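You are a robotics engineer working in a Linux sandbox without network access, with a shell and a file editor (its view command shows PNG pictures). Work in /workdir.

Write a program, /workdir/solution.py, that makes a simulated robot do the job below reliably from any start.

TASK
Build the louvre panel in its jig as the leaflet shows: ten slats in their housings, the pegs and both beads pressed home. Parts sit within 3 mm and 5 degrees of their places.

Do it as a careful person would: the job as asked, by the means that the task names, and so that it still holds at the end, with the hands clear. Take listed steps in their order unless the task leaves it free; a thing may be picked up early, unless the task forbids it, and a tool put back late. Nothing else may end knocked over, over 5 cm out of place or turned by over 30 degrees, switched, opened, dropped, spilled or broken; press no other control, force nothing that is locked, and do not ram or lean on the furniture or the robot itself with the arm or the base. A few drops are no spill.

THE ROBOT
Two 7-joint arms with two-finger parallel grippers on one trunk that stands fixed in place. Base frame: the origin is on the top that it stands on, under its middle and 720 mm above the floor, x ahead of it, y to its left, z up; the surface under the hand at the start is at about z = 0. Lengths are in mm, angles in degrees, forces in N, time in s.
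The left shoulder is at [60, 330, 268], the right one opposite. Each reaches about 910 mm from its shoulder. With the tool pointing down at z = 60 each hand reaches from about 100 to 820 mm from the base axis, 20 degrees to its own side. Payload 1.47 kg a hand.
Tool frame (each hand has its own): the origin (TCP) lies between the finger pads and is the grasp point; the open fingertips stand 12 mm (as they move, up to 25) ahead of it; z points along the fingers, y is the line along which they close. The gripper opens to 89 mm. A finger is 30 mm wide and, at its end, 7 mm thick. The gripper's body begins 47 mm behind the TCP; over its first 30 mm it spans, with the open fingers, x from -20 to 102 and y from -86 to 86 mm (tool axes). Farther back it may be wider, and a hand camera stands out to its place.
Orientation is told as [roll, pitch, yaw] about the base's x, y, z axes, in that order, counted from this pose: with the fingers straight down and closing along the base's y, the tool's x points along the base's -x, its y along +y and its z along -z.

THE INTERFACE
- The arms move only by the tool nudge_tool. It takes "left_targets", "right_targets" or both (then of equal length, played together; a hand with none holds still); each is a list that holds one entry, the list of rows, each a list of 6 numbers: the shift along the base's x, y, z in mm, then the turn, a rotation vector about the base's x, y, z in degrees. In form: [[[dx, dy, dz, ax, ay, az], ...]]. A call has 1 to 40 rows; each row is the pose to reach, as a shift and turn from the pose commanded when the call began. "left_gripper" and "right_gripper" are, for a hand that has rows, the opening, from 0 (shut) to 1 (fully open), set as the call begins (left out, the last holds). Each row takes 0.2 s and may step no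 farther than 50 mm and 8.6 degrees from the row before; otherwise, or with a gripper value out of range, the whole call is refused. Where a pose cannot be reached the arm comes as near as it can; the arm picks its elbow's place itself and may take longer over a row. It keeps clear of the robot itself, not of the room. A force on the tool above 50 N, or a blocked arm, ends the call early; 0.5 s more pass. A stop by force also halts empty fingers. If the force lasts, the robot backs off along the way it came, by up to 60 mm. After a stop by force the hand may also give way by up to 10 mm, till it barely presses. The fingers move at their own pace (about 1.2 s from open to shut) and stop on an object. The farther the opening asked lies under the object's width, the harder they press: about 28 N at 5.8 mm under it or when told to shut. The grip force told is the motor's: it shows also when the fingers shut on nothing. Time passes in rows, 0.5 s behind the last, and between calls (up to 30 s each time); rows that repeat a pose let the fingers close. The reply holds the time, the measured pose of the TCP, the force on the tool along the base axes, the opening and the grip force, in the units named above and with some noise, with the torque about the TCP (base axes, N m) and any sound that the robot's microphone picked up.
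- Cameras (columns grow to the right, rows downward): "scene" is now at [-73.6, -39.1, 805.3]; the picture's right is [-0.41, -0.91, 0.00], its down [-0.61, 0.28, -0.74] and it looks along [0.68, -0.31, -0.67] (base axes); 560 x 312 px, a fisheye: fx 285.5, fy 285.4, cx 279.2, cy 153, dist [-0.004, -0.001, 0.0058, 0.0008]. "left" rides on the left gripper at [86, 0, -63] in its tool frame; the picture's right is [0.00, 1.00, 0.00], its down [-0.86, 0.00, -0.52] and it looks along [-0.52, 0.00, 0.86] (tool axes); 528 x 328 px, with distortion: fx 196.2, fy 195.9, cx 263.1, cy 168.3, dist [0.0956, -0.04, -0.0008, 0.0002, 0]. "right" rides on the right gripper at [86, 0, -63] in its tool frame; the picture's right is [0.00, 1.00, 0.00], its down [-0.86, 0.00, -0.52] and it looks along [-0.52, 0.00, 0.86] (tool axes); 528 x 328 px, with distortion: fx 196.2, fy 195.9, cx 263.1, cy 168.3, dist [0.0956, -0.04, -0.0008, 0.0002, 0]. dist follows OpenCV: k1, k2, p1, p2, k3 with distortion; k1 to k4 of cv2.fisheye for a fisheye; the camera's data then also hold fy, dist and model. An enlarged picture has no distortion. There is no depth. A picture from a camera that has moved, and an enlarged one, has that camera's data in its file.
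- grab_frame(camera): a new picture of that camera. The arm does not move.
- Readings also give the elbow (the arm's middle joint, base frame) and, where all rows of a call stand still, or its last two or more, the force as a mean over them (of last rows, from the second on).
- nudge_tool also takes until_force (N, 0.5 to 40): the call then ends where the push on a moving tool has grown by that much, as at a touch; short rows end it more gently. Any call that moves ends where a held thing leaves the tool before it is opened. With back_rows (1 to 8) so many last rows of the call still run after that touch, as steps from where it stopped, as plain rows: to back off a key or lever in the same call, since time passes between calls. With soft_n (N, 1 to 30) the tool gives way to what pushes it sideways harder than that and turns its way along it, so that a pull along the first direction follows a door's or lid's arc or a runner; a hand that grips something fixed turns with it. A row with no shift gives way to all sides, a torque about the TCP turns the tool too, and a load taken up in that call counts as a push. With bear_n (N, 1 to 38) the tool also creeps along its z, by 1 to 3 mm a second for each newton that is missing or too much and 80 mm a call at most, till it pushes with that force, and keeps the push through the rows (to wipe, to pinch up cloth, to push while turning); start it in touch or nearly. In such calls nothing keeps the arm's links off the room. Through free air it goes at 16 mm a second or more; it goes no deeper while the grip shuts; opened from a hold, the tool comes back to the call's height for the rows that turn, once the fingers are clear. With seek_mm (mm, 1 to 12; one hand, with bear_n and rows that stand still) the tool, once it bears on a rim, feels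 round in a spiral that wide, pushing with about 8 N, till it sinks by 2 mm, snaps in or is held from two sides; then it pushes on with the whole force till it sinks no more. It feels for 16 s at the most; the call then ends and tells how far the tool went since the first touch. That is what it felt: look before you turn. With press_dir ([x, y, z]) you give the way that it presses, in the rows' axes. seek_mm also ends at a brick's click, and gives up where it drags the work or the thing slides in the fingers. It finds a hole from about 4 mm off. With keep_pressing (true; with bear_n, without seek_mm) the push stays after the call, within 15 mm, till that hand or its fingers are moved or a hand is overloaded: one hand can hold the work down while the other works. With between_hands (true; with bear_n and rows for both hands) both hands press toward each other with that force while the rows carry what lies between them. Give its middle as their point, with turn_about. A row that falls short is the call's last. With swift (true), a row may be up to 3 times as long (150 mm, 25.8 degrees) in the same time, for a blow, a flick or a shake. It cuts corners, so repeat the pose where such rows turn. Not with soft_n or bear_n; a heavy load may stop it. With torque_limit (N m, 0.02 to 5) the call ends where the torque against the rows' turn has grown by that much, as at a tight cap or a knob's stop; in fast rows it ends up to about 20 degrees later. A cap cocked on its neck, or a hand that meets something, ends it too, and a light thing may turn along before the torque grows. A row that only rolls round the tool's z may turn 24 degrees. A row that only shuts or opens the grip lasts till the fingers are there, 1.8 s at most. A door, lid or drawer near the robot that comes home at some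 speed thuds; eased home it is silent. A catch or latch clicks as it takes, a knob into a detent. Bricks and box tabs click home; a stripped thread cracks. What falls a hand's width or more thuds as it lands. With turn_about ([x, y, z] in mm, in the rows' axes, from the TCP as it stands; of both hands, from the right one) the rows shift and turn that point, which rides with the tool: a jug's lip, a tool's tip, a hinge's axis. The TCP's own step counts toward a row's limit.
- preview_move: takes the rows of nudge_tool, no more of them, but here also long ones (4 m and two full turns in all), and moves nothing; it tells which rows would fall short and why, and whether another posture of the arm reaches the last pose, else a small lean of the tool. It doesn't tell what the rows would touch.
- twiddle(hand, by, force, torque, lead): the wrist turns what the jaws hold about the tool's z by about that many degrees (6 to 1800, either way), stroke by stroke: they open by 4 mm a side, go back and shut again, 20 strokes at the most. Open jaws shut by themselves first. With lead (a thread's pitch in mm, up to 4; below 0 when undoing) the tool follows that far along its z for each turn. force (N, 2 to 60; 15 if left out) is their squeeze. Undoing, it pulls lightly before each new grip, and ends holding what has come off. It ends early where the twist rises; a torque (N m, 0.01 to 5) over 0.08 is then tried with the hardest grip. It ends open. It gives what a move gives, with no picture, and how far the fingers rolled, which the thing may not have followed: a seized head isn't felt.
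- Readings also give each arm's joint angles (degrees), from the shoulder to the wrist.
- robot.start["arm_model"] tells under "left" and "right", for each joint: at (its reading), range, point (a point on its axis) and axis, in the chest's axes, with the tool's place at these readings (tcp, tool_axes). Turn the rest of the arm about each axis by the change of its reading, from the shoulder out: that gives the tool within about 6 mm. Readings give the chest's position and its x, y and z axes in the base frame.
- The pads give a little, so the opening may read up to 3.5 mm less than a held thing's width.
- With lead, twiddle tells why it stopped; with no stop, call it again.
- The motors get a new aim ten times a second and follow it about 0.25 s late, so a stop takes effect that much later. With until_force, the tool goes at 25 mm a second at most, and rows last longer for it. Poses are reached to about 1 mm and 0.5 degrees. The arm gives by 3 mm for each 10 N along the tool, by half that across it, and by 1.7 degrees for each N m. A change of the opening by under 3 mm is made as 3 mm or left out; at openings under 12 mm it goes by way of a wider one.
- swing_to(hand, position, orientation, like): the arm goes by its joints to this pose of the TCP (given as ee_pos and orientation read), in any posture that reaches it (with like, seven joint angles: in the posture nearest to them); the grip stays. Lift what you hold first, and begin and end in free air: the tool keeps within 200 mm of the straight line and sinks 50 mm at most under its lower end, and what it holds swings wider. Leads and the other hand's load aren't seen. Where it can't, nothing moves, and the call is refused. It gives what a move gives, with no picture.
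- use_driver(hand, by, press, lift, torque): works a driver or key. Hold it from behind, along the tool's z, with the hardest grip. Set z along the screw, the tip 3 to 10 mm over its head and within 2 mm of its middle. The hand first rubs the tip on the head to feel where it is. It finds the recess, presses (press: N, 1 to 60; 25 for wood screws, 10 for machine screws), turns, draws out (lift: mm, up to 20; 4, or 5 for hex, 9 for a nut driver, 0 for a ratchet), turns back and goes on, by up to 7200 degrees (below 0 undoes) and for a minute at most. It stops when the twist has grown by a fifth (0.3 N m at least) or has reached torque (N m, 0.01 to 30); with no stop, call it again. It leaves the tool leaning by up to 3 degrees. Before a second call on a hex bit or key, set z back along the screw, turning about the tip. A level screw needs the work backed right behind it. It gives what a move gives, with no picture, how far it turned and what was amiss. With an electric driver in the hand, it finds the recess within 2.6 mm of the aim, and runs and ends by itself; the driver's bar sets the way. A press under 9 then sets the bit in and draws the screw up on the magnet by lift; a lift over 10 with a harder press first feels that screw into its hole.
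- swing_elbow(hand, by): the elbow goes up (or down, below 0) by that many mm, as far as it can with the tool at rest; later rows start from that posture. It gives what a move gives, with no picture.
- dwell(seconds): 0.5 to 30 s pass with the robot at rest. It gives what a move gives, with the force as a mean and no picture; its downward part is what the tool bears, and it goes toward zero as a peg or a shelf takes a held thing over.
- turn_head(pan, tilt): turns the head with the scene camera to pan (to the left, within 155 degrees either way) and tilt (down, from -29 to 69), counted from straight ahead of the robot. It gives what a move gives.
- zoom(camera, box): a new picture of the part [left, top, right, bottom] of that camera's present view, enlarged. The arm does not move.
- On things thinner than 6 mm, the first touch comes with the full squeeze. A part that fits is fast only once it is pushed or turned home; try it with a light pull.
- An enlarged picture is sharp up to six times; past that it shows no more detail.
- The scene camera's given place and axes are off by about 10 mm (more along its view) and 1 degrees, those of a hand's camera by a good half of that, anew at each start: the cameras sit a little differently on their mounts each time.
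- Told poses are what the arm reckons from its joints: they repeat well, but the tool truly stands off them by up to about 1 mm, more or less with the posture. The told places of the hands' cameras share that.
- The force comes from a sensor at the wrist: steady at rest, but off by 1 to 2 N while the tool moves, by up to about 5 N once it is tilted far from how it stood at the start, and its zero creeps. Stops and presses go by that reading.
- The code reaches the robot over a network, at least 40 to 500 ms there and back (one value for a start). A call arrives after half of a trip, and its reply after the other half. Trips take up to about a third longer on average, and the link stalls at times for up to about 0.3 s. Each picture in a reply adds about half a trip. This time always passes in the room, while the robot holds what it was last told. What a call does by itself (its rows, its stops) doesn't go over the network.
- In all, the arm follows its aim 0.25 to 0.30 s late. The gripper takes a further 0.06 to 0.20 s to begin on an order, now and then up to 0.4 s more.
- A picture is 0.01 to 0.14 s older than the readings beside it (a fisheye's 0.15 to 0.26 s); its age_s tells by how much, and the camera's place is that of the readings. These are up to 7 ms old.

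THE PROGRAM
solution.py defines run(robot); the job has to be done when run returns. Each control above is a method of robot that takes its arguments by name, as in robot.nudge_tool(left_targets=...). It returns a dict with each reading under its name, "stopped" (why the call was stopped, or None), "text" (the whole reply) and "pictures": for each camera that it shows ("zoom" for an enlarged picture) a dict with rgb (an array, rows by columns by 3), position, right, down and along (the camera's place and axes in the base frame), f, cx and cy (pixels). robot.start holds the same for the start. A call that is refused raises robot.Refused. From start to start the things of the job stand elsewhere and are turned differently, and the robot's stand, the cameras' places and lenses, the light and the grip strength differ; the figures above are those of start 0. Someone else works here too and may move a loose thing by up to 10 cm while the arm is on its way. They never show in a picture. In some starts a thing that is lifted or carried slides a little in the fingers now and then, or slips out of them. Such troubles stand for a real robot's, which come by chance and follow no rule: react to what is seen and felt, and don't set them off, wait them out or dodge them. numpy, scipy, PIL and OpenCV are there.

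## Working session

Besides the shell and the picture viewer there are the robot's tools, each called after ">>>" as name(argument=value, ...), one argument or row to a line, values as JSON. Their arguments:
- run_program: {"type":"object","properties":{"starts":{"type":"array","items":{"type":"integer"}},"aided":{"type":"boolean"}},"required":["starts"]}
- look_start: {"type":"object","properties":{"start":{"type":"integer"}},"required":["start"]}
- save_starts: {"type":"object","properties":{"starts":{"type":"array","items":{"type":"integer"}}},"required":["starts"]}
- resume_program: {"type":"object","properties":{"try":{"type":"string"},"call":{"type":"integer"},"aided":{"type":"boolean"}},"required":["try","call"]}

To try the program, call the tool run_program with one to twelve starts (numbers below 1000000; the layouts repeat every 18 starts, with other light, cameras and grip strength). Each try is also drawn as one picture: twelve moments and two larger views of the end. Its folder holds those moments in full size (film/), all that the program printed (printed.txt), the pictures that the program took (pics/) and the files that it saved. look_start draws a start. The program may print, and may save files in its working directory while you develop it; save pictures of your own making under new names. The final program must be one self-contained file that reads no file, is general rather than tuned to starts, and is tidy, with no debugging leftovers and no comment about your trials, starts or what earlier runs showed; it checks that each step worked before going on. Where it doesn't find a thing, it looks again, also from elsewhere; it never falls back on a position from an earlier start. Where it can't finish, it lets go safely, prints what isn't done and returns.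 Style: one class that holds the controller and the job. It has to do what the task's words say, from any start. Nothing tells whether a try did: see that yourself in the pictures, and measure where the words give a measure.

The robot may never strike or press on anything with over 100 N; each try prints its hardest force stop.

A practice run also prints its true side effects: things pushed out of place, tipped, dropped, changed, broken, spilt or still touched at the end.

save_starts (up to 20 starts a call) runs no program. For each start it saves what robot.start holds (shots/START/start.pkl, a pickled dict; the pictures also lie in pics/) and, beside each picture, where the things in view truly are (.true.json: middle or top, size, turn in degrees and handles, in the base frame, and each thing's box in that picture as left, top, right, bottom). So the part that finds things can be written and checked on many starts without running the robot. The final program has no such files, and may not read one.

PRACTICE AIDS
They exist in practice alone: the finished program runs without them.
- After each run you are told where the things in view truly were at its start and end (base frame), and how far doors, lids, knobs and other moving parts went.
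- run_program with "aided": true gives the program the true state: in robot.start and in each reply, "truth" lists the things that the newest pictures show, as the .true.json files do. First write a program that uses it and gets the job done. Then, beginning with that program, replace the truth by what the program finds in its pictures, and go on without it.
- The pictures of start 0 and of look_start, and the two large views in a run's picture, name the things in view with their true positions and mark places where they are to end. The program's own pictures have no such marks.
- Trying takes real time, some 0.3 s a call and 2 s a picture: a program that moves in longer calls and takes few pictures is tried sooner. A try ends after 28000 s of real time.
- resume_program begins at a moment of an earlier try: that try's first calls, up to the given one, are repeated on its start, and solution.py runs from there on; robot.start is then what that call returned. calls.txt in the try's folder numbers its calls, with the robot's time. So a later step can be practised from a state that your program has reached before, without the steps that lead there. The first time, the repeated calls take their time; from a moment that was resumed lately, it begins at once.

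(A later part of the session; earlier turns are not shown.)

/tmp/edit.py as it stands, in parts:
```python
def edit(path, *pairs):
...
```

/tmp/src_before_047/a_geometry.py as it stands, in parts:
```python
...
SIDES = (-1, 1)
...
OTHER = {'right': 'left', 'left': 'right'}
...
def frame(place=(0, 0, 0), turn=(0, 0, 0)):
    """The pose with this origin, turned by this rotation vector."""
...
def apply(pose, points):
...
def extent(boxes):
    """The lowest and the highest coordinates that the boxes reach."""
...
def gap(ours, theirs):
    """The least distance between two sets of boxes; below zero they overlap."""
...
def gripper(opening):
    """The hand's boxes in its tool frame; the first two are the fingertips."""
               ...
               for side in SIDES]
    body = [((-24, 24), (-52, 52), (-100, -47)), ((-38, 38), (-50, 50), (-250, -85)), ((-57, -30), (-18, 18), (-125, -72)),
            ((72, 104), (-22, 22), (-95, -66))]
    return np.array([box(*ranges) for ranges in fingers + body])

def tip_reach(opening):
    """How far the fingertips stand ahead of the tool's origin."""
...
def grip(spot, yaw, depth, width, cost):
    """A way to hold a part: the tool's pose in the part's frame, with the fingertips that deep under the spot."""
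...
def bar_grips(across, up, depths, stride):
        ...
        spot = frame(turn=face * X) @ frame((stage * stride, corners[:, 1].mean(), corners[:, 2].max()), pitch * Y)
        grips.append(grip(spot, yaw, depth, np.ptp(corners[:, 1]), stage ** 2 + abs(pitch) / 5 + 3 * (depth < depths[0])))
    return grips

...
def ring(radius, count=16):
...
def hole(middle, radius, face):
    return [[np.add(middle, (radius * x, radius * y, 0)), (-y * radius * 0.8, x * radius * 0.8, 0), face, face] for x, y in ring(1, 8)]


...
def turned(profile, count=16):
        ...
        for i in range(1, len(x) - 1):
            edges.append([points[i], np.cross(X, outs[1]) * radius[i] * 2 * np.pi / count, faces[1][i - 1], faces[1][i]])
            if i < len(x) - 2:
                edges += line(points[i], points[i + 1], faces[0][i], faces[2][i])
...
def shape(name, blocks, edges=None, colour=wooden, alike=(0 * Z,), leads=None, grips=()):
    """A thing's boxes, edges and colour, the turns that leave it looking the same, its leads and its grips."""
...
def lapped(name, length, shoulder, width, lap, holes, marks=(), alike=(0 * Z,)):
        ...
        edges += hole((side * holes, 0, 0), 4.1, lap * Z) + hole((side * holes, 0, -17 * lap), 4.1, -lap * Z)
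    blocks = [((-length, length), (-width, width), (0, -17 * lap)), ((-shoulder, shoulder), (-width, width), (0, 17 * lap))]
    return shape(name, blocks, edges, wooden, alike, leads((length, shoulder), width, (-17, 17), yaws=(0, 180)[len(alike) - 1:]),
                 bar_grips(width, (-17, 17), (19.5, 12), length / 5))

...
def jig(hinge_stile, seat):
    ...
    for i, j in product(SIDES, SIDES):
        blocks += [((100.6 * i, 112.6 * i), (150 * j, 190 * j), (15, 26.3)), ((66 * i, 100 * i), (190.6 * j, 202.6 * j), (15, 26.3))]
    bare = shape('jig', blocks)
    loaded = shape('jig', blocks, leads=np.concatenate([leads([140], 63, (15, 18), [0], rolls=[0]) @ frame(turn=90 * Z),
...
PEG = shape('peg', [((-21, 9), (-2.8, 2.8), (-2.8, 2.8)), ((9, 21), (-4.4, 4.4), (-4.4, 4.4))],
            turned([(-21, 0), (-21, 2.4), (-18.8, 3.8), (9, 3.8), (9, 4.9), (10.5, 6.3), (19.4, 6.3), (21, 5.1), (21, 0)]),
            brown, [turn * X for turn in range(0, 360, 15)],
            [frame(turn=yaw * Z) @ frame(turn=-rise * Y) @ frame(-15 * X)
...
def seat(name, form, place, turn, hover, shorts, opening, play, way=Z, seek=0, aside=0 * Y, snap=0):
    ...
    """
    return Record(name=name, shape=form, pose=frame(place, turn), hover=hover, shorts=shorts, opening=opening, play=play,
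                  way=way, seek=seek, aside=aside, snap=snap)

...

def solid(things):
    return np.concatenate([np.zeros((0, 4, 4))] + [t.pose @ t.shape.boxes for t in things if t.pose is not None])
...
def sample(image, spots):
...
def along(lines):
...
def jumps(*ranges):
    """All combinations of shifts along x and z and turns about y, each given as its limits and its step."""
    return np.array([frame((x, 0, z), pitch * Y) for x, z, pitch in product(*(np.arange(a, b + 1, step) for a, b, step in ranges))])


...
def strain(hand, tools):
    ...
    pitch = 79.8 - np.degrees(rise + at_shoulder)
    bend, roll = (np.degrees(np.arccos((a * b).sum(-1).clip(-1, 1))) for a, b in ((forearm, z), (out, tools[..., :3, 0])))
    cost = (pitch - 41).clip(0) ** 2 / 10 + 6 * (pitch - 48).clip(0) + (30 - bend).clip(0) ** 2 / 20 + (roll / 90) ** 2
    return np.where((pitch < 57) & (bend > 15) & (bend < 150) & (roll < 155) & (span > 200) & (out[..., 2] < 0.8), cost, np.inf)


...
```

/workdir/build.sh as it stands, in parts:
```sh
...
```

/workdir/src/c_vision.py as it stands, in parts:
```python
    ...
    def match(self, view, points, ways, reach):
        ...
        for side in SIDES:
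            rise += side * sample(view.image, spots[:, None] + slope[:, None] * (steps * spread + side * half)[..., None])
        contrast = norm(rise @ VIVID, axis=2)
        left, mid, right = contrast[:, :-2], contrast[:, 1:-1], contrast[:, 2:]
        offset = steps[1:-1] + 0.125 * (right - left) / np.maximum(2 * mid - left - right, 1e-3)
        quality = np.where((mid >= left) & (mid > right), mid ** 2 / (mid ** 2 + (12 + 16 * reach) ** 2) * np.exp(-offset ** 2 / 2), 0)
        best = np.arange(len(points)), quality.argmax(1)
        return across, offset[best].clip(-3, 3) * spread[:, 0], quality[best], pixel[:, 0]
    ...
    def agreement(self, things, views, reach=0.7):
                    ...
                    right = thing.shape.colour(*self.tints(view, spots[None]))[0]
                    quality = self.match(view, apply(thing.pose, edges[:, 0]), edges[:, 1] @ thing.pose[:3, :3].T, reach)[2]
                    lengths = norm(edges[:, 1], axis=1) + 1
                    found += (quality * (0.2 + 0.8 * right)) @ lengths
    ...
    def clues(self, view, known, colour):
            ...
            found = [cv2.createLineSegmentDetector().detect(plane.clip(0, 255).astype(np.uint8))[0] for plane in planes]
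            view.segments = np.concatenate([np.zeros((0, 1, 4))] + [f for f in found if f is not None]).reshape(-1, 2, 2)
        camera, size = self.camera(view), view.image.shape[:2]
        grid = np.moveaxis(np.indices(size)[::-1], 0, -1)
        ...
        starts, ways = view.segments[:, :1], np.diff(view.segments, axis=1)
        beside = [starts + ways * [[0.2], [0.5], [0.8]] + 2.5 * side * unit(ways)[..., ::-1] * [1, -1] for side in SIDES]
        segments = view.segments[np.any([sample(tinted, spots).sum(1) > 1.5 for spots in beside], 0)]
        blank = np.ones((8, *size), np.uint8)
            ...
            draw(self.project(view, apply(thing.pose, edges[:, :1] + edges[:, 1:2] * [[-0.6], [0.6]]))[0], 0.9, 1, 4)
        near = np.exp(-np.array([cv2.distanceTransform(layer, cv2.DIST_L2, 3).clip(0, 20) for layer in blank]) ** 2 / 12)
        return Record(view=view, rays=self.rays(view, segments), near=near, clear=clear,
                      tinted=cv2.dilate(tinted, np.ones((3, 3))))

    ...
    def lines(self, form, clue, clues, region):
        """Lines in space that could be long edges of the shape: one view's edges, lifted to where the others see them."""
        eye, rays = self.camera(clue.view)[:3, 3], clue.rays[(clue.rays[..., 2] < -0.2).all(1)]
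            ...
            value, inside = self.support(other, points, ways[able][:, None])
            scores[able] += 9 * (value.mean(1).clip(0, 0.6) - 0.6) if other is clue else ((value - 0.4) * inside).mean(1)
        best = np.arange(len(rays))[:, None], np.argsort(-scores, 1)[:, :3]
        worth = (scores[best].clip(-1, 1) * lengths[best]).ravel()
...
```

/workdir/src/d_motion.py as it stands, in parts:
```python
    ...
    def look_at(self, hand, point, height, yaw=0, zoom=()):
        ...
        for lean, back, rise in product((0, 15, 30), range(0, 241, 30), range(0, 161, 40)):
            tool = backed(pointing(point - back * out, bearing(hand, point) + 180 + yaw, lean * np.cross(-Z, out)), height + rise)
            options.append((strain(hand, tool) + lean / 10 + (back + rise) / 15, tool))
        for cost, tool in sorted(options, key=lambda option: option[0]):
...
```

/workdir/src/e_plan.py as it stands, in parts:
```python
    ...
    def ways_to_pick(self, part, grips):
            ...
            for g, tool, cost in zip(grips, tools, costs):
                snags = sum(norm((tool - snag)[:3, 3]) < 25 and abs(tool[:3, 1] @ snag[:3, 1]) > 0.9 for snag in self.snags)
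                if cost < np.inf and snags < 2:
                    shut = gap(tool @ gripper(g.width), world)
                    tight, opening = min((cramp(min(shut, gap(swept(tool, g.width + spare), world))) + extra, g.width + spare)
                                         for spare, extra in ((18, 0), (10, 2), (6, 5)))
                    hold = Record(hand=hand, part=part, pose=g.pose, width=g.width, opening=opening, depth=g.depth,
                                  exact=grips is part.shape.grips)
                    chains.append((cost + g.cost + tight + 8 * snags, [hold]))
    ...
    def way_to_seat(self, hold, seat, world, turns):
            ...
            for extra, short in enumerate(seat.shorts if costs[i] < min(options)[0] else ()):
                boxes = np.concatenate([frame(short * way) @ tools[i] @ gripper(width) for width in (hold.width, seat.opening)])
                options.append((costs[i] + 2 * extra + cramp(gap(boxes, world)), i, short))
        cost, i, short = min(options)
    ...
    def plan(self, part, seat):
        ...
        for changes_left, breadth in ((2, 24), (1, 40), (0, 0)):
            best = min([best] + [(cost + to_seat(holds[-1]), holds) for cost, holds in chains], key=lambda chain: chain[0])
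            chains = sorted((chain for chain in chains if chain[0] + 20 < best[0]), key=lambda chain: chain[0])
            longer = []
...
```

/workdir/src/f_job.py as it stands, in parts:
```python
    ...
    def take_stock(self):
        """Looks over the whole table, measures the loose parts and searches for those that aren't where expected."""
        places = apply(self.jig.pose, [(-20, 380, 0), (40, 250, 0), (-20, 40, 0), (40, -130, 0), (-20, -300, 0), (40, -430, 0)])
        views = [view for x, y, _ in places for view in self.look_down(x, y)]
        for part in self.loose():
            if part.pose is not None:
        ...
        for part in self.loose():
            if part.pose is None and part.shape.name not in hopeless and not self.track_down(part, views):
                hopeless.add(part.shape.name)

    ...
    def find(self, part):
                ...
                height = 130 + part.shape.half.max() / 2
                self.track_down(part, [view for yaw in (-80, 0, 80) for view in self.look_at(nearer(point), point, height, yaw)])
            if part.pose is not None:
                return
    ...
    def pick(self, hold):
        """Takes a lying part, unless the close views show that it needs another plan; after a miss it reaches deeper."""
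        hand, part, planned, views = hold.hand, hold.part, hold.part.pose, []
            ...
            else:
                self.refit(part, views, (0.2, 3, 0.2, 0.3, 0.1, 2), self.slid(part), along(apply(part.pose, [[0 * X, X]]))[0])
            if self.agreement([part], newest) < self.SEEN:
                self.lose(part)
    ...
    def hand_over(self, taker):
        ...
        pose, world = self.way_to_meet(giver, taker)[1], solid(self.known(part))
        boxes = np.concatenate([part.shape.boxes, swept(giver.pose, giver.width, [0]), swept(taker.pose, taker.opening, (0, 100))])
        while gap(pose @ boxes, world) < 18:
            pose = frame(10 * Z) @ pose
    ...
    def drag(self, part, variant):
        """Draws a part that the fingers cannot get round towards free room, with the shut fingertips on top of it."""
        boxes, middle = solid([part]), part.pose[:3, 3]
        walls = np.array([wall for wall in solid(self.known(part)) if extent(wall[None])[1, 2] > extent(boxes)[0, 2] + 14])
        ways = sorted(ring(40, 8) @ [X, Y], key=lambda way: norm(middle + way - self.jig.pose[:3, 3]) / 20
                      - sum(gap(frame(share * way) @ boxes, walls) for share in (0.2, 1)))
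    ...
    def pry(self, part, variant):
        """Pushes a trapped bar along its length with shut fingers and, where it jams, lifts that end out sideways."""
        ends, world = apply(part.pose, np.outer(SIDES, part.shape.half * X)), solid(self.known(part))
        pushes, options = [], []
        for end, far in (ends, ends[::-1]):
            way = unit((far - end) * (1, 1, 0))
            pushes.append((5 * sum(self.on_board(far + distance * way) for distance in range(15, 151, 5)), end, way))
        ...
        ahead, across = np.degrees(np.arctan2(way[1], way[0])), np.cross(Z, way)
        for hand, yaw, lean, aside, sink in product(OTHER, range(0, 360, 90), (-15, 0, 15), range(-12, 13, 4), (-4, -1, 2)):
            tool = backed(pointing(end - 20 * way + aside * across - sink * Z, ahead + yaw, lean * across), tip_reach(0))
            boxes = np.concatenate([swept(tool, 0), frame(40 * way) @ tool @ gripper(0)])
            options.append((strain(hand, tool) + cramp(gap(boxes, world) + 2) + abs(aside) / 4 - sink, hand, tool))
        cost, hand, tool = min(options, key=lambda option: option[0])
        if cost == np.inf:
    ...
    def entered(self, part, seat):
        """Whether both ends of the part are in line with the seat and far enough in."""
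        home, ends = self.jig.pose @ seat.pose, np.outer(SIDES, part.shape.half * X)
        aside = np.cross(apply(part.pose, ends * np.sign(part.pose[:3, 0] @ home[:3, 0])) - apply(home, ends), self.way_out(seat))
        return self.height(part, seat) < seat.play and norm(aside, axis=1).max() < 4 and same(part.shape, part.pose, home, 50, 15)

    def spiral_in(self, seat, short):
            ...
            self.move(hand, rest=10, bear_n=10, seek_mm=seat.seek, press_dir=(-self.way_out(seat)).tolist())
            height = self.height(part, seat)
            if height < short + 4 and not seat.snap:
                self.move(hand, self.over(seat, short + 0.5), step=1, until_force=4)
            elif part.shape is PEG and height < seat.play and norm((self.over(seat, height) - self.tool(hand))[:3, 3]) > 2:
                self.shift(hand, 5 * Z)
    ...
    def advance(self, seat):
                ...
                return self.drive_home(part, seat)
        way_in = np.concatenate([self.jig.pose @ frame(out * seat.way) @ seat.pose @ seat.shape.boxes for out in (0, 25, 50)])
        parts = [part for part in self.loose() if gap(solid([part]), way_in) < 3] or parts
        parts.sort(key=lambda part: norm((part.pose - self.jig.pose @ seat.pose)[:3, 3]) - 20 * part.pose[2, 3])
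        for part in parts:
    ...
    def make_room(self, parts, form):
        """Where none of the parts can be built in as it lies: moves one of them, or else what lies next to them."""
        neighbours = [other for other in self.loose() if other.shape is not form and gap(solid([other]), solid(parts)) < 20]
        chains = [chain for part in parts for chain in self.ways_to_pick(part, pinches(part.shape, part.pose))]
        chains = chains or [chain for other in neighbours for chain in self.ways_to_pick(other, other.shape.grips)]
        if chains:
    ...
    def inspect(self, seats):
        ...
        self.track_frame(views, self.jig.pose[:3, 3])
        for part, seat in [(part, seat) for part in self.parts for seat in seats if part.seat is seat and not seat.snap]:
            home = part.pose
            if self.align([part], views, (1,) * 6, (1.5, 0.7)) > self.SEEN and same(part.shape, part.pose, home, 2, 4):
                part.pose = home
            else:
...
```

```bash
cd /workdir; cp solution.py /tmp/before_wrap.py; cat > /tmp/e49.py <<'EOF'
import sys; sys.path.insert(0,'dev')
from edit import edit
edit('src/a_geometry.py',
("""(-250, -85)), ((-57, -30), (-18, 18), (-125, -72)),
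            ((72, 104)""","""(-250, -85)),
            ((-57, -30), (-18, 18), (-125, -72)), ((72, 104)"""),
("""        grips.append(grip(spot, yaw, depth, np.ptp(corners[:, 1]), stage ** 2 + abs(pitch) / 5 + 3 * (depth < depths[0])))
""","""        cost = stage ** 2 + abs(pitch) / 5 + 3 * (depth < depths[0])
        grips.append(grip(spot, yaw, depth, np.ptp(corners[:, 1]), cost))
"""),
("face, face] for x, y in ring(1, 8)]","face, face]\n            for x, y in ring(1, 8)]"),
("""            edges.append([points[i], np.cross(X, outs[1]) * radius[i] * 2 * np.pi / count, faces[1][i - 1], faces[1][i]])
""","""            stretch = np.cross(X, outs[1]) * radius[i] * 2 * np.pi / count
            edges.append([points[i], stretch, faces[1][i - 1], faces[1][i]])
"""),
("(0, -17 * lap)), ((-shoulder","(0, -17 * lap)),\n              ((-shoulder"),
("wooden, alike, leads((length, shoulder)","wooden, alike,\n                 leads((length, shoulder)"),
("(15, 26.3)), ((66 * i","(15, 26.3)),\n                   ((66 * i"),
("(10.5, 6.3), (19.4, 6.3), (21, 5.1), (21, 0)]),","(10.5, 6.3), (19.4, 6.3),\n                    (21, 5.1), (21, 0)]),"),
("opening=opening, play=play,\n                  way=way","opening=opening,\n                  play=play, way=way"),
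("""    return np.array([frame((x, 0, z), pitch * Y) for x, z, pitch in product(*(np.arange(a, b + 1, step) for a, b, step in ranges))])
""","""    values = [np.arange(low, high + 1, step) for low, high, step in ranges]
    return np.array([frame((x, 0, z), pitch * Y) for x, z, pitch in product(*values)])
"""),
(".clip(-1, 1))) for a, b in ((forearm, z)",".clip(-1, 1)))\n                  for a, b in ((forearm, z)"),
("""    return np.where((pitch < 57) & (bend > 15) & (bend < 150) & (roll < 155) & (span > 200) & (out[..., 2] < 0.8), cost, np.inf)
""","""    able = (pitch < 57) & (bend > 15) & (bend < 150) & (roll < 155) & (span > 200) & (out[..., 2] < 0.8)
    return np.where(able, cost, np.inf)
"""),
("""def solid(things):""",'''def ends_of(part):
    return apply(part.pose, np.outer(SIDES, part.shape.half * X))


def solid(things):'''))
edit('src/c_vision.py',
("""            rise += side * sample(view.image, spots[:, None] + slope[:, None] * (steps * spread + side * half)[..., None])
""","""            distances = steps * spread + side * half
            rise += side * sample(view.image, spots[:, None] + slope[:, None] * distances[..., None])
"""),
("""        quality = np.where((mid >= left) & (mid > right), mid ** 2 / (mid ** 2 + (12 + 16 * reach) ** 2) * np.exp(-offset ** 2 / 2), 0)
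""","""        strength = mid ** 2 / (mid ** 2 + (12 + 16 * reach) ** 2)
        quality = np.where((mid >= left) & (mid > right), strength * np.exp(-offset ** 2 / 2), 0)
"""),
("""                    quality = self.match(view, apply(thing.pose, edges[:, 0]), edges[:, 1] @ thing.pose[:3, :3].T, reach)[2]
""","""                    points, ways = apply(thing.pose, edges[:, 0]), edges[:, 1] @ thing.pose[:3, :3].T
                    quality = self.match(view, points, ways, reach)[2]
"""),
("""            view.segments = np.concatenate([np.zeros((0, 1, 4))] + [f for f in found if f is not None]).reshape(-1, 2, 2)
""","""            found = [np.zeros((0, 1, 4))] + [segments for segments in found if segments is not None]
            view.segments = np.concatenate(found).reshape(-1, 2, 2)
"""),
("* [1, -1] for side in SIDES]","* [1, -1]\n                  for side in SIDES]"),
("""        near = np.exp(-np.array([cv2.distanceTransform(layer, cv2.DIST_L2, 3).clip(0, 20) for layer in blank]) ** 2 / 12)
        return Record(view=view, rays=self.rays(view, segments), near=near, clear=clear,
""","""        distances = np.array([cv2.distanceTransform(layer, cv2.DIST_L2, 3).clip(0, 20) for layer in blank])
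        return Record(view=view, rays=self.rays(view, segments), near=np.exp(-distances ** 2 / 12), clear=clear,
"""),
("Lines in space that could be long edges of the shape: one view's edges, lifted to where the others see them.","Lines in space that could be the shape's long edges: one view's edges, lifted to where others see them."),
("""            scores[able] += 9 * (value.mean(1).clip(0, 0.6) - 0.6) if other is clue else ((value - 0.4) * inside).mean(1)
""","""            if other is clue:
                scores[able] += 9 * (value.mean(1).clip(0, 0.6) - 0.6)
            else:
                scores[able] += ((value - 0.4) * inside).mean(1)
"""))
edit('src/d_motion.py',
("""            tool = backed(pointing(point - back * out, bearing(hand, point) + 180 + yaw, lean * np.cross(-Z, out)), height + rise)
""","""            tool = pointing(point - back * out, bearing(hand, point) + 180 + yaw, lean * np.cross(-Z, out))
            tool = backed(tool, height + rise)
"""))
edit('src/e_plan.py',
("> 0.9 for snag in self.snags)","> 0.9\n                            for snag in self.snags)"),
("""                    tight, opening = min((cramp(min(shut, gap(swept(tool, g.width + spare), world))) + extra, g.width + spare)
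                                         for spare, extra in ((18, 0), (10, 2), (6, 5)))
""","""                    tight, opening = min((cramp(min(shut, gap(swept(tool, wide), world))) + extra, wide)
                                         for wide, extra in ((g.width + 18, 0), (g.width + 10, 2), (g.width + 6, 5)))
"""),
("""                boxes = np.concatenate([frame(short * way) @ tools[i] @ gripper(width) for width in (hold.width, seat.opening)])
""","""                boxes = frame(short * way) @ tools[i] @ np.concatenate([gripper(hold.width), gripper(seat.opening)])
"""),
("""            best = min([best] + [(cost + to_seat(holds[-1]), holds) for cost, holds in chains], key=lambda chain: chain[0])
""","""            seated = [(cost + to_seat(holds[-1]), holds) for cost, holds in chains]
            best = min([best] + seated, key=lambda chain: chain[0])
"""))
edit('src/f_job.py',
("""        places = apply(self.jig.pose, [(-20, 380, 0), (40, 250, 0), (-20, 40, 0), (40, -130, 0), (-20, -300, 0), (40, -430, 0)])
        views = [view for x, y, _ in places for view in self.look_down(x, y)]
""","""        places = (-20, 380, 0), (40, 250, 0), (-20, 40, 0), (40, -130, 0), (-20, -300, 0), (40, -430, 0)
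        views = [view for x, y, _ in apply(self.jig.pose, places) for view in self.look_down(x, y)]
"""),
("""                self.track_down(part, [view for yaw in (-80, 0, 80) for view in self.look_at(nearer(point), point, height, yaw)])
""","""                views = [view for yaw in (-80, 0, 80) for view in self.look_at(nearer(point), point, height, yaw)]
                self.track_down(part, views)
"""),
("Takes a lying part, unless the close views show that it needs another plan; after a miss it reaches deeper.","Takes a lying part, unless close views show that it needs another plan; after a miss it reaches deeper."),
("""                self.refit(part, views, (0.2, 3, 0.2, 0.3, 0.1, 2), self.slid(part), along(apply(part.pose, [[0 * X, X]]))[0])
""","""                axes = along(apply(part.pose, [[0 * X, X]]))[0]
                self.refit(part, views, (0.2, 3, 0.2, 0.3, 0.1, 2), self.slid(part), axes)
"""),
("swept(giver.pose, giver.width, [0]), swept(taker.pose, taker.opening, (0, 100))])","swept(giver.pose, giver.width, [0]),\n                                swept(taker.pose, taker.opening, (0, 100))])"),
("""        boxes, middle = solid([part]), part.pose[:3, 3]
        walls = np.array([wall for wall in solid(self.known(part)) if extent(wall[None])[1, 2] > extent(boxes)[0, 2] + 14])
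""","""        boxes, middle, world = solid([part]), part.pose[:3, 3], solid(self.known(part))
        walls = np.array([wall for wall in world if extent(wall[None])[1, 2] > extent(boxes)[0, 2] + 14])
"""),
("""        ends, world = apply(part.pose, np.outer(SIDES, part.shape.half * X)), solid(self.known(part))
        pushes, options = [], []
        for end, far in (ends, ends[::-1]):
""","""        world, pushes, options = solid(self.known(part)), [], []
        for end, far in (ends_of(part), ends_of(part)[::-1]):
"""),
("""        for hand, yaw, lean, aside, sink in product(OTHER, range(0, 360, 90), (-15, 0, 15), range(-12, 13, 4), (-4, -1, 2)):
            tool = backed(pointing(end - 20 * way + aside * across - sink * Z, ahead + yaw, lean * across), tip_reach(0))
            boxes = np.concatenate([swept(tool, 0), frame(40 * way) @ tool @ gripper(0)])
            options.append((strain(hand, tool) + cramp(gap(boxes, world) + 2) + abs(aside) / 4 - sink, hand, tool))
""","""        for yaw, lean, aside, sink in product(range(0, 360, 90), (-15, 0, 15), range(-12, 13, 4), (-4, -1, 2)):
            tip = end - 20 * way + aside * across - sink * Z
            tool = backed(pointing(tip, ahead + yaw, lean * across), tip_reach(0))
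            room = gap(np.concatenate([swept(tool, 0), frame(40 * way) @ tool @ gripper(0)]), world)
            options += [(strain(hand, tool) + cramp(room + 2) + abs(aside) / 4 - sink, hand, tool) for hand in OTHER]
"""),
("""        home, ends = self.jig.pose @ seat.pose, np.outer(SIDES, part.shape.half * X)
        aside = np.cross(apply(part.pose, ends * np.sign(part.pose[:3, 0] @ home[:3, 0])) - apply(home, ends), self.way_out(seat))
        return self.height(part, seat) < seat.play and norm(aside, axis=1).max() < 4 and same(part.shape, part.pose, home, 50, 15)
""","""        home = Record(shape=seat.shape, pose=self.jig.pose @ seat.pose)
        aside = min(norm(np.cross(ends_of(part)[::order] - ends_of(home), self.way_out(seat)), axis=1).max()
                    for order in SIDES)
        return self.height(part, seat) < seat.play and aside < 4 and same(part.shape, part.pose, home.pose, 50, 15)
"""),
("""            height = self.height(part, seat)
            if height < short + 4 and not seat.snap:
""","""            height = self.height(part, seat)
            aside = norm((self.over(seat, height) - self.tool(hand))[:3, 3])
            if height < short + 4 and not seat.snap:
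"""),
("height < seat.play and norm((self.over(seat, height) - self.tool(hand))[:3, 3]) > 2:","height < seat.play and aside > 2:"),
("""        way_in = np.concatenate([self.jig.pose @ frame(out * seat.way) @ seat.pose @ seat.shape.boxes for out in (0, 25, 50)])
""","""        home = self.jig.pose @ seat.pose
        way_in = np.concatenate([frame(out * self.way_out(seat)) @ home @ seat.shape.boxes for out in (0, 25, 50)])
"""),
("norm((part.pose - self.jig.pose @ seat.pose)[:3, 3]) - 20","norm((part.pose - home)[:3, 3]) - 20"),
("""        neighbours = [other for other in self.loose() if other.shape is not form and gap(solid([other]), solid(parts)) < 20]
""","""        beside = [part for part in self.loose() if part.shape is not form and gap(solid([part]), solid(parts)) < 20]
"""),
("[chain for other in neighbours for chain in self.ways_to_pick(other, other.shape.grips)]","[chain for part in beside for chain in self.ways_to_pick(part, part.shape.grips)]"),
("""        for part, seat in [(part, seat) for part in self.parts for seat in seats if part.seat is seat and not seat.snap]:
            home = part.pose
""","""        for part in [part for part in self.parts for seat in seats if part.seat is seat and not seat.snap]:
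            home, seat = part.pose, part.seat
"""),
("""            if self.align([part], views, (1,) * 6, (1.5, 0.7)) > self.SEEN and same(part.shape, part.pose, home, 2, 4):
""","""            if self.align([part], views, (1,) * 6, (1.5, 0.7)) > self.SEEN and same(part.shape, part.pose, home, 2, 4):
"""),
("""            if part.pose is None and part.shape.name not in hopeless and not self.track_down(part, views):
""","""            if part.pose is None and part.shape.name not in hopeless and not self.track_down(part, views):
"""))
EOF
python3 /tmp/e49.py; ./build.sh; awk 'length>120 {print FILENAME":"FNR":"$0}' src/*.py
python3 - <<'EOF'
import importlib.util,numpy as np
def load(p,n):
    s=importlib.util.spec_from_file_location(n,p); m=importlib.util.module_from_spec(s); s.loader.exec_module(m); return m
a,b=load('/tmp/before_wrap.py','a'),load('/workdir/solution.py','b')
for n in ('HINGE_STILE','STILE','RAIL','SLAT','BEAD','PEG','JIG','LOADED_JIG'):
    x,y=getattr(a,n),getattr(b,n)
    print(n,np.allclose(x.edges,y.edges),np.allclose(x.boxes,y.boxes),all(np.allclose(g.pose,h.pose) and g.cost==h.cost for g,h in zip(x.grips,y.grips)))
print(np.allclose(a.gripper(30),b.gripper(30)),np.allclose(a.IN_FINGERS,b.IN_FINGERS))
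EOF
rm -rf __pycache__
```

```text
1608 solution.py
HINGE_STILE True True True
STILE True True True
RAIL True True True
SLAT True True True
BEAD True True True
PEG True True True
JIG True True True
LOADED_JIG True True True
True True
```

```bash
cd /workdir; cp -r src /tmp/src_049; ./build.sh dev/z_log.py dev/z_drop.py
```

```text
1715 solution.py
```

>>> run_program(
  starts=[77,71,69,70],
  aided=true,
)

```text
start 77: the program ran to its end; ended at 1735 s after 956 calls; force stops 0; side effects: none; picture: runs/049_start77/film.png
truly, at the start (base frame, mm): closing stile middle [660.0, -127.0, 32.0], turned 90.0 degrees; louvre rail middle [489.0, -602.0, 27.0], turned 106.0 degrees; louvre rail middle [467.0, -480.0, 32.0], turned 90.0 degrees; louvre slat middle [607.0, 118.0, 33.0], turned 90.0 degrees; louvre slat middle [607.0, 165.0, 33.0], turned 90.0 degrees; louvre slat middle [607.0, 212.0, 33.0], turned 90.0 degrees; louvre slat middle [607.0, 259.0, 33.0], turned 90.0 degrees; louvre slat middle [607.0, 306.0, 33.0], turned 90.0 degrees; louvre slat middle [437.0, 118.0, 33.0], turned 90.0 degrees; louvre slat middle [437.0, 165.0, 33.0], turned 90.0 degrees; louvre slat middle [437.0, 212.0, 33.0], turned 90.0 degrees; louvre slat middle [437.0, 259.0, 33.0], turned 90.0 degrees; louvre slat middle [437.0, 306.0, 33.0], turned 90.0 degrees; cover bead middle [522.0, -417.0, 26.0], turned -180.0 degrees; oak peg middle [637.0, -567.0, 39.0], turned 90.0 degrees; oak peg middle [637.0, -531.0, 39.0], turned 90.0 degrees
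truly, at the end (base frame, mm): closing stile middle [579.0, -126.0, 32.0], turned 90.0 degrees; louvre rail middle [497.0, -297.0, 32.0], turned 90.0 degrees; louvre rail middle [497.0, 43.0, 32.0], turned 90.0 degrees; louvre slat middle [496.0, -30.0, 32.0], turned 90.0 degrees; louvre slat middle [497.0, -86.0, 32.0], turned 90.0 degrees; louvre slat middle [496.0, -142.0, 32.0], turned 90.0 degrees; louvre slat middle [496.0, -170.0, 32.0], turned 90.0 degrees; louvre slat middle [496.0, -226.0, 32.0], turned 90.0 degrees; louvre slat middle [497.0, -2.0, 32.0], turned 90.0 degrees; louvre slat middle [497.0, -58.0, 32.0], turned 90.0 degrees; louvre slat middle [497.0, -114.0, 32.0], turned 90.0 degrees; louvre slat middle [497.0, -198.0, 32.0], turned 90.0 degrees; louvre slat middle [497.0, -254.0, 32.0], turned 90.0 degrees; cover bead middle [420.0, -126.0, 50.0], turned -90.0 degrees; oak peg middle [415.0, -296.0, 39.0], turned -140.0 degrees; oak peg middle [579.0, -296.0, 39.0], turned -9.0 degrees
closing stile: the closing stile slipped out of the fingers
closing stile: the closing stile slipped out of the fingers
rail 1: the rail slipped out of the fingers
peg 1: the peg slipped out of the fingers
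peg 1: the peg slipped out of the fingers
peg 2: the peg slipped out of the fingers
peg 3: the peg slipped out of the fingers
peg 4: the peg slipped out of the fingers
slat 1: the slat slipped out of the fingers
slat 7: the slat slipped out of the fingers
slat 8: the slat slipped out of the fingers
slat 9: the slat slipped out of the fingers
slat 10: the slat slipped out of the fingers
slat 10: the slat slipped out of the fingers
bead 2: it did not snap in
The panel is built.

start 71: the program ran to its end; ended at 1883 s after 957 calls; force stops 0; side effects: none; picture: runs/049_start71/film.png
truly, at the start (base frame, mm): closing stile middle [660.0, -227.0, 32.0], turned 90.0 degrees; louvre rail middle [458.0, -675.0, 32.0], turned -112.0 degrees; louvre rail middle [467.0, -580.0, 32.0], turned 90.0 degrees; louvre slat middle [607.0, 18.0, 33.0], turned 90.0 degrees; louvre slat middle [607.0, 65.0, 33.0], turned 90.0 degrees; louvre slat middle [607.0, 112.0, 33.0], turned 90.0 degrees; louvre slat middle [607.0, 159.0, 33.0], turned 90.0 degrees; louvre slat middle [607.0, 206.0, 33.0], turned 90.0 degrees; louvre slat middle [437.0, 18.0, 33.0], turned 90.0 degrees; louvre slat middle [437.0, 65.0, 33.0], turned 90.0 degrees; louvre slat middle [437.0, 112.0, 33.0], turned 90.0 degrees; louvre slat middle [437.0, 159.0, 33.0], turned 90.0 degrees; louvre slat middle [437.0, 206.0, 33.0], turned 90.0 degrees; cover bead middle [522.0, -517.0, 26.0], turned -180.0 degrees; oak peg middle [637.0, -667.0, 39.0], turned 90.0 degrees; oak peg middle [637.0, -631.0, 39.0], turned 90.0 degrees
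truly, at the end (base frame, mm): closing stile middle [579.0, -226.0, 32.0], turned 90.0 degrees; louvre rail middle [497.0, -397.0, 32.0], turned -90.0 degrees; louvre rail middle [497.0, -57.0, 32.0], turned 90.0 degrees; louvre slat middle [497.0, -131.0, 32.0], turned 90.0 degrees; louvre slat middle [497.0, -187.0, 32.0], turned 90.0 degrees; louvre slat middle [497.0, -243.0, 32.0], turned 90.0 degrees; louvre slat middle [497.0, -299.0, 32.0], turned 90.0 degrees; louvre slat middle [497.0, -355.0, 32.0], turned 90.0 degrees; louvre slat middle [497.0, -103.0, 32.0], turned 90.0 degrees; louvre slat middle [497.0, -159.0, 32.0], turned 90.0 degrees; louvre slat middle [497.0, -215.0, 32.0], turned 90.0 degrees; louvre slat middle [497.0, -271.0, 32.0], turned 90.0 degrees; louvre slat middle [496.0, -327.0, 32.0], turned 90.0 degrees; cover bead middle [420.0, -227.0, 50.0], turned -90.0 degrees; oak peg middle [415.0, -397.0, 39.0], turned 74.0 degrees; oak peg middle [579.0, -396.0, 39.0], turned 82.0 degrees
peg 1: the peg slipped out of the fingers
peg 2: the peg slipped out of the fingers
slat 5: the slat slipped out of the fingers
slat 6: the slat slipped out of the fingers
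slat 7: the slat slipped out of the fingers
slat 9: the slat slipped out of the fingers
slat 9: the slat slipped out of the fingers
slat 9: the slat slipped out of the fingers
slat 10: no slat can be taken
bead 1: the bead slipped out of the fingers
The panel is built.

start 69: the program ran to its end; ended at 2146 s after 1093 calls; force stops 0; side effects: none; picture: runs/049_start69/film.png
truly, at the start (base frame, mm): closing stile middle [648.0, -112.0, 32.0], turned -87.0 degrees; louvre rail middle [409.0, -575.0, 32.0], turned 94.0 degrees; louvre rail middle [467.0, -480.0, 32.0], turned 90.0 degrees; louvre slat middle [607.0, 118.0, 33.0], turned 90.0 degrees; louvre slat middle [607.0, 165.0, 33.0], turned 90.0 degrees; louvre slat middle [607.0, 212.0, 33.0], turned 90.0 degrees; louvre slat middle [607.0, 259.0, 33.0], turned 90.0 degrees; louvre slat middle [607.0, 306.0, 33.0], turned 90.0 degrees; louvre slat middle [437.0, 118.0, 33.0], turned 90.0 degrees; louvre slat middle [437.0, 165.0, 33.0], turned 90.0 degrees; louvre slat middle [437.0, 212.0, 33.0], turned 90.0 degrees; louvre slat middle [437.0, 259.0, 33.0], turned 90.0 degrees; louvre slat middle [437.0, 306.0, 33.0], turned 90.0 degrees; cover bead middle [522.0, -417.0, 26.0], turned -180.0 degrees; oak peg middle [637.0, -567.0, 39.0], turned 90.0 degrees; oak peg middle [637.0, -531.0, 39.0], turned 90.0 degrees
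truly, at the end (base frame, mm): closing stile middle [579.0, -126.0, 32.0], turned 90.0 degrees; louvre rail middle [497.0, -296.0, 32.0], turned 90.0 degrees; louvre rail middle [497.0, 44.0, 32.0], turned 90.0 degrees; louvre slat middle [497.0, -30.0, 32.0], turned 90.0 degrees; louvre slat middle [497.0, -142.0, 32.0], turned -90.0 degrees; louvre slat middle [497.0, -114.0, 32.0], turned 90.0 degrees; louvre slat middle [497.0, -170.0, 32.0], turned -90.0 degrees; louvre slat middle [496.0, -254.0, 32.0], turned 90.0 degrees; louvre slat middle [496.0, -2.0, 32.0], turned 90.0 degrees; louvre slat middle [497.0, -58.0, 32.0], turned 90.0 degrees; louvre slat middle [497.0, -86.0, 32.0], turned 90.0 degrees; louvre slat middle [497.0, -198.0, 32.0], turned 90.0 degrees; louvre slat middle [497.0, -226.0, 32.0], turned 90.0 degrees; cover bead middle [420.0, -127.0, 50.0], turned -90.0 degrees; oak peg middle [415.0, -297.0, 39.0], turned 121.0 degrees; oak peg middle [579.0, -296.0, 39.0], turned 118.0 degrees
truly, parts that move: vice handle turns from 0 (shut) to 5040 (open) degrees: 1440 at the start, 1440 to 1440 on the way, 1440 at the end
closing stile: the closing stile slipped out of the fingers
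closing stile: the closing stile does not sit in the fingers as it should
closing stile: the closing stile does not sit in the fingers as it should
closing stile: the closing stile does not sit in the fingers as it should
closing stile: the closing stile does not sit in the fingers as it should
closing stile: the closing stile does not sit in the fingers as it should
closing stile: the left hand could not take the closing stile over
closing stile: the left hand could not take the closing stile over
closing stile: the left hand could not take the closing stile over
peg 1: the peg slipped out of the fingers
peg 1: the peg slipped out of the fingers
peg 2: the peg slipped out of the fingers
slat 4: the slat slipped out of the fingers
slat 5: the slat slipped out of the fingers
slat 6: the slat slipped out of the fingers
slat 6: the slat slipped out of the fingers
slat 7: the slat slipped out of the fingers
slat 7: the fingers missed the slat
The panel is built.

start 70: the program ran to its end; ended at 1922 s after 1021 calls; force stops 0; side effects: none; picture: runs/049_start70/film.png
truly, at the start (base frame, mm): closing stile middle [660.0, -127.0, 32.0], turned 90.0 degrees; louvre rail middle [420.0, -633.0, 20.0], turned 104.0 degrees; louvre rail middle [467.0, -480.0, 32.0], turned 90.0 degrees; louvre slat middle [607.0, 118.0, 33.0], turned 90.0 degrees; louvre slat middle [607.0, 165.0, 33.0], turned 90.0 degrees; louvre slat middle [607.0, 212.0, 33.0], turned 90.0 degrees; louvre slat middle [607.0, 259.0, 33.0], turned 90.0 degrees; louvre slat middle [607.0, 306.0, 33.0], turned 90.0 degrees; louvre slat middle [437.0, 118.0, 33.0], turned 90.0 degrees; louvre slat middle [437.0, 165.0, 33.0], turned 90.0 degrees; louvre slat middle [437.0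, 212.0, 33.0], turned 90.0 degrees; louvre slat middle [437.0, 259.0, 33.0], turned 90.0 degrees; louvre slat middle [437.0, 306.0, 33.0], turned 90.0 degrees; cover bead middle [522.0, -417.0, 26.0], turned -180.0 degrees; oak peg middle [637.0, -567.0, 39.0], turned 90.0 degrees; oak peg middle [637.0, -531.0, 39.0], turned 90.0 degrees
truly, at the end (base frame, mm): closing stile middle [579.0, -127.0, 32.0], turned 90.0 degrees; louvre rail middle [497.0, -297.0, 32.0], turned -90.0 degrees; louvre rail middle [497.0, 43.0, 32.0], turned 90.0 degrees; louvre slat middle [497.0, -31.0, 32.0], turned 90.0 degrees; louvre slat middle [497.0, -87.0, 32.0], turned 90.0 degrees; louvre slat middle [497.0, -143.0, 32.0], turned 90.0 degrees; louvre slat middle [498.0, -199.0, 32.0], turned 90.0 degrees; louvre slat middle [497.0, -255.0, 32.0], turned 90.0 degrees; louvre slat middle [497.0, -3.0, 32.0], turned 90.0 degrees; louvre slat middle [497.0, -59.0, 32.0], turned 90.0 degrees; louvre slat middle [497.0, -115.0, 32.0], turned 90.0 degrees; louvre slat middle [498.0, -171.0, 32.0], turned 90.0 degrees; louvre slat middle [498.0, -227.0, 32.0], turned -90.0 degrees; cover bead middle [420.0, -127.0, 50.0], turned -90.0 degrees; oak peg middle [415.0, -297.0, 39.0], turned 120.0 degrees; oak peg middle [579.0, -297.0, 39.0], turned 107.0 degrees
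rail 1: the rail slipped out of the fingers
rail 2: the rail slipped out of the fingers
rail 2: the rail slipped out of the fingers
slat 3: the slat slipped out of the fingers
slat 3: the slat slipped out of the fingers
slat 9: the slat slipped out of the fingers
slat 9: the slat slipped out of the fingers
slat 10: the slat slipped out of the fingers
slat 10: the slat slipped out of the fingers
slat 10: it does not go in
bead 1: the bead slipped out of the fingers
The panel is built.
```

```bash
cd /workdir; python3 dev/sum.py '049*' | cut -c1-330 | grep -v '!!'; grep -c leant runs/049*/log.txt; grep -h leant runs/049*/log.txt | sed 's/F \[.*J /J /' | cut -c1-170 | head; echo; sed -n '/> fill closing stile/,/> fill rail 1/p' runs/049_start69/log.txt | grep -v -E '^ *\. #|search' | cut -c1-175 | head -75
```

```text
049_start69 END t=2146 calls 1093 cpu 358 | closingstile:*FHLHLHHHLs rail2:dd peg1:*FHs*FHs. peg2:*Fs. peg3:s. peg4:s. slat4:*F slat5:*FH slat6:*FH*FH slat7:*FFH bead1:s. bead2:s.
049_start70 END t=1922 calls 1021 cpu 279 | hingestile:s rail1:*F rail2:H*FH*FHd peg1:s. peg2:s. peg3:s. peg4:s. slat1:HH slat3:*F*FH slat9:*F*FH slat10:pLF*F*FHddddddddLd bead1:*F. bead2:s.
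   unfilled ['slat 7', 'slat 8', 'slat 9']
049_start71 END t=1883 calls 957 cpu 200 | :W rail1:dd peg1:*Fs. peg2:*Fsd. peg3:s. peg4:s. slat5:F slat6:*FH slat7:F slat9:H*FHF*FpLF slat10:YFpLF bead1:*F. bead2:s.
049_start77 END t=1735 calls 956 cpu 177 | closingstile:FFs rail1:*F peg1:*F*Fs. peg2:*Fs. peg3:*Fs. peg4:*Fs. slat1:*F slat7:*F slat8:*F slat9:*FH slat10:*FH*FH bead1:s. bead2:s.F.
runs/049_start69/log.txt:0
runs/049_start70/log.txt:0
runs/049_start71/log.txt:0
runs/049_start77/log.txt:0

> fill closing stile t=116
 > pick right grip [  0.   0.  22.   0.   0. 180.] w36 o54 of closing stile@[ 647.9 -111.    32.1   -2.1    2.   -86.8] t=116
  refit 0.73 last 0.73 closing stile@[ 648.  -111.2   32.    -2.1    2.   -86.8] err [0.  0.8 0. ] yaw -87.0 tilt 0 #58
  refit 0.75 last 0.73 closing stile@[ 648.1 -111.2   32.1   -2.     2.   -86.8] err [0.1 0.8 0.1] yaw -87.0 tilt 0 #60
   refit 0.74 last 0.73 closing stile@[ 648.2 -111.5   81.5   -1.8    1.5  -86.9] err [ 0.2  0.5 -0.5] yaw -87.0 tilt 1 #66
   held [   0.2   -0.3   22.5   -0.    -0.2 -179.9]
 > insert closing stile t=134
  DROP closing stile@[ 648.1 -111.1   91.7   -2.1    1.8  -86.8]
  !! insert the closing stile slipped out of the fingers
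 > find closing stile@None t=137
  refit 0.70 last 0.83 closing stile@[ 649.1  -96.    31.4  128.2 -124.2   -2.9] err [-0.9 16.  -0.6] yaw -88.0 tilt 0 #81
 plan closing stile@[ 649.1  -96.    31.4  128.2 -124.1   -3. ] 15.2s 
      right [ 38.  -0. -22. 180.   0.   0.] w36 
      left [76.  0. 22.  0.  0.  0.] w36
 > pick right grip [ 38.  -0. -22. 180.   0.   0.] w36 o54 of closing stile@[ 649.1  -96.    31.4  128.2 -124.1   -3. ] t=162
  refit 0.77 last 0.77 closing stile@[ 649.1  -92.    31.5  128.3 -124.    -2.9] err [-0.9 20.  -0.5] yaw -88.0 tilt 0 #83
  refit 0.77 last 0.70 closing stile@[ 649.2  -92.    31.5  128.3 -124.1   -2.9] err [-0.8 20.  -0.5] yaw -88.0 tilt 0 #85
   refit 0.39 last 0.32 closing stile@[ 648.6  -89.2   81.9  128.3 -124.1   -2.5] err [-0.4 21.8 -1.1] yaw -88.0 tilt 1 #91
   held [ 38.   -0.  -21.8 180.   -0.1  -0. ]
 plan closing stile@[ 648.7  -91.4   81.7  128.2 -124.1   -2.8] 0.5s 
      right [ 38.   -0.  -21.8 180.   -0.1  -0. ] w36 
      left [76.  0. 22.  0.  0.  0.] w36
 > hand_over left grip [76.  0. 22.  0.  0.  0.] w36 o50 of closing stile@[ 648.7  -91.4   81.7  128.2 -124.1   -2.8] t=192
   refit 0.54 last 0.49 closing stile@[520.7  -4.4 218.  -59.9 -90.4 -85.4] err [  9.7  -0.4 -19. ] yaw 169.0 tilt 85 #95
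   held [  38.     0.2  -21.8 -180.     0.2   -0. ]
  refit 0.33 last 0.33 closing stile@[519.3  -3.9 218.5 -60.8 -91.2 -85.3] err [  7.3   0.1 -17.5] yaw 169.0 tilt 85 #98
   refit 0.50 last 0.57 closing stile@[519.5  -4.7 216.4 -59.5 -90.6 -85.5] err [  8.5  -0.7 -19.6] yaw 169.0 tilt 85 #106
  !! hand_over the closing stile does not sit in the fingers as it should
 > insert closing stile t=226
   refit 0.38 last 0.39 closing stile@[ 578.7 -128.    70.3   -0.9    1.    89.8] err [ -0.3 -21.    0.3] yaw 90.0 tilt 178 #111
  !! insert the closing stile does not sit in the fingers as it should
 > lay_down t=238
 > take_stock t=255
  refit 0.62 last 0.77 closing stile@[ 558.2 -107.    36.1 -127.2 -126.7    0.2] err [1.2 0.  0.1] yaw 90.0 tilt 180 #140
 stock missing [] 12.0s
 plan closing stile@[ 558.  -106.7   36.1  126.7 -127.1   -1.2] 20.6s 
      left [ -38.   -0.  -22.    0. -180.    0.] w36 
      right [  0.   0.  22.   0.   0. 180.] w36
 > pick left grip [ -38.   -0.  -22.    0. -180.    0.] w36 o54 of closing stile@[ 558.  -106.7   36.1  126.7 -127.1   -1.2] t=302
  refit 0.79 last 0.79 closing stile@[ 556.5 -106.7   36.1  126.6 -127.2   -1.2] err [-0.5  0.3  0.1] yaw 90.0 tilt 180 #143
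  refit 0.81 last 0.79 closing stile@[ 556.6 -106.8   36.   126.6 -127.2   -1.1] err [-0.4  0.2 -0. ] yaw 90.0 tilt 180 #145
   refit 0.64 last 0.61 closing stile@[ 556.5 -105.9   84.8  126.7 -127.3   -0.5] err [-0.5  0.1 -0.2] yaw 90.0 tilt 180 #151
   held [-38.    0.  -22.4   0.2 180.    0. ]
 plan closing stile@[ 556.6 -106.6   85.5  126.7 -127.2   -1.1] 0.6s 
      left [-38.    0.  -22.4   0.2 180.    0. ] w36 
      right [  0.   0.  22.   0.   0. 180.] w36
 > hand_over right grip [  0.   0.  22.   0.   0. 180.] w36 o50 of closing stile@[ 556.6 -106.6   85.5  126.7 -127.2   -1.1] t=342
   refit 0.66 last 0.66 closing stile@[503.7  -1.9 222.3  75.1  50.1 -57.1] err [-0.3  1.1 -0.7] yaw 167.0 tilt 86 #155
   held [-38.    0.4 -22.4   0.3 180.    0.1]
  refit 0.42 last 0.42 closing stile@[503.5  -3.2 223.3  74.6  50.7 -57.2] err [ 0.5 -0.2  0.3] yaw 167.0 tilt 86 #158
   refit 0.64 last 0.72 closing stile@[504.2  -1.7 221.1  75.   50.3 -57.1] err [ 1.2  1.3 -1.9] yaw 166.0 tilt 86 #166
  !! hand_over the closing stile does not sit in the fingers as it should
 > insert closing stile t=378
   refit 0.48 last 0.54 closing stile@[ 578.6 -125.7   71.1   -0.6    0.4   89.4] err [ 0.6  0.3 -0.9] yaw -90.0 tilt 1 #171
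  !! insert the closing stile does not sit in the fingers as it should
 > insert closing stile t=389
   refit 0.49 last 0.53 closing stile@[ 578.9 -125.8   70.6   -0.5    0.4   89.4] err [ 0.9  0.2 -0.4] yaw -90.0 tilt 1 #175
  !! insert the closing stile does not sit in the fingers as it should
 > lay_down t=393
 > take_stock t=409
  refit 0.60 last 0.70 closing stile@[ 656.9 -125.8   31.9   -1.5    1.5  -90.3] err [-0.1  1.2 -0.1] yaw -90.0 tilt 0 #202
 stock missing [] 16.6s
 plan closing stile@[ 657.1 -125.9   32.1  126.  -126.7   -1.7] 16.4s 
      right [  0.  -0. -22. 180.   0.   0.] w36 
      left [76.  0. 22.  0.  0.  0.] w36
 > pick right grip [  0.  -0. -22. 180.   0.   0.] w36 o54 of closing stile@[ 657.1 -125.9   32.1  126.  -126.7   -1.7] t=460
  refit 0.77 last 0.77 closing stile@[ 657.2 -101.9   32.   126.1 -126.7   -1.7] err [ 0.2 25.1  0. ] yaw -90.0 tilt 0 #204
 plan closing stile@[ 657.2 -101.9   32.   126.1 -126.7   -1.7] 16.7s 
      right [ 38.  -0. -22. 180.   0.   0.] w36 
      left [76.  0. 22.  0.  0.  0.] w36
 > pick right grip [ 38.  -0. -22. 180.   0.   0.] w36 o54 of closing stile@[ 657.2 -101.9   32.   126.1 -126.7   -1.7] t=480
  refit 0.77 last 0.77 closing stile@[ 657.4 -102.    32.1  126.  -126.7   -1.6] err [ 0.4 25.   0.1] yaw -90.0 tilt 0 #206
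  refit 0.76 last 0.71 closing stile@[ 657.3 -102.    32.2  125.9 -126.7   -1.6] err [ 0.3 25.   0.2] yaw -90.0 tilt 0 #208
   refit 0.38 last 0.33 closing stile@[ 657.3 -103.3   80.4  126.3 -126.8   -1.5] err [ 0.3 23.7 -1.6] yaw -90.0 tilt 0 #214
   held [  38.     0.3  -22.1 -180.     0.3    0. ]
```

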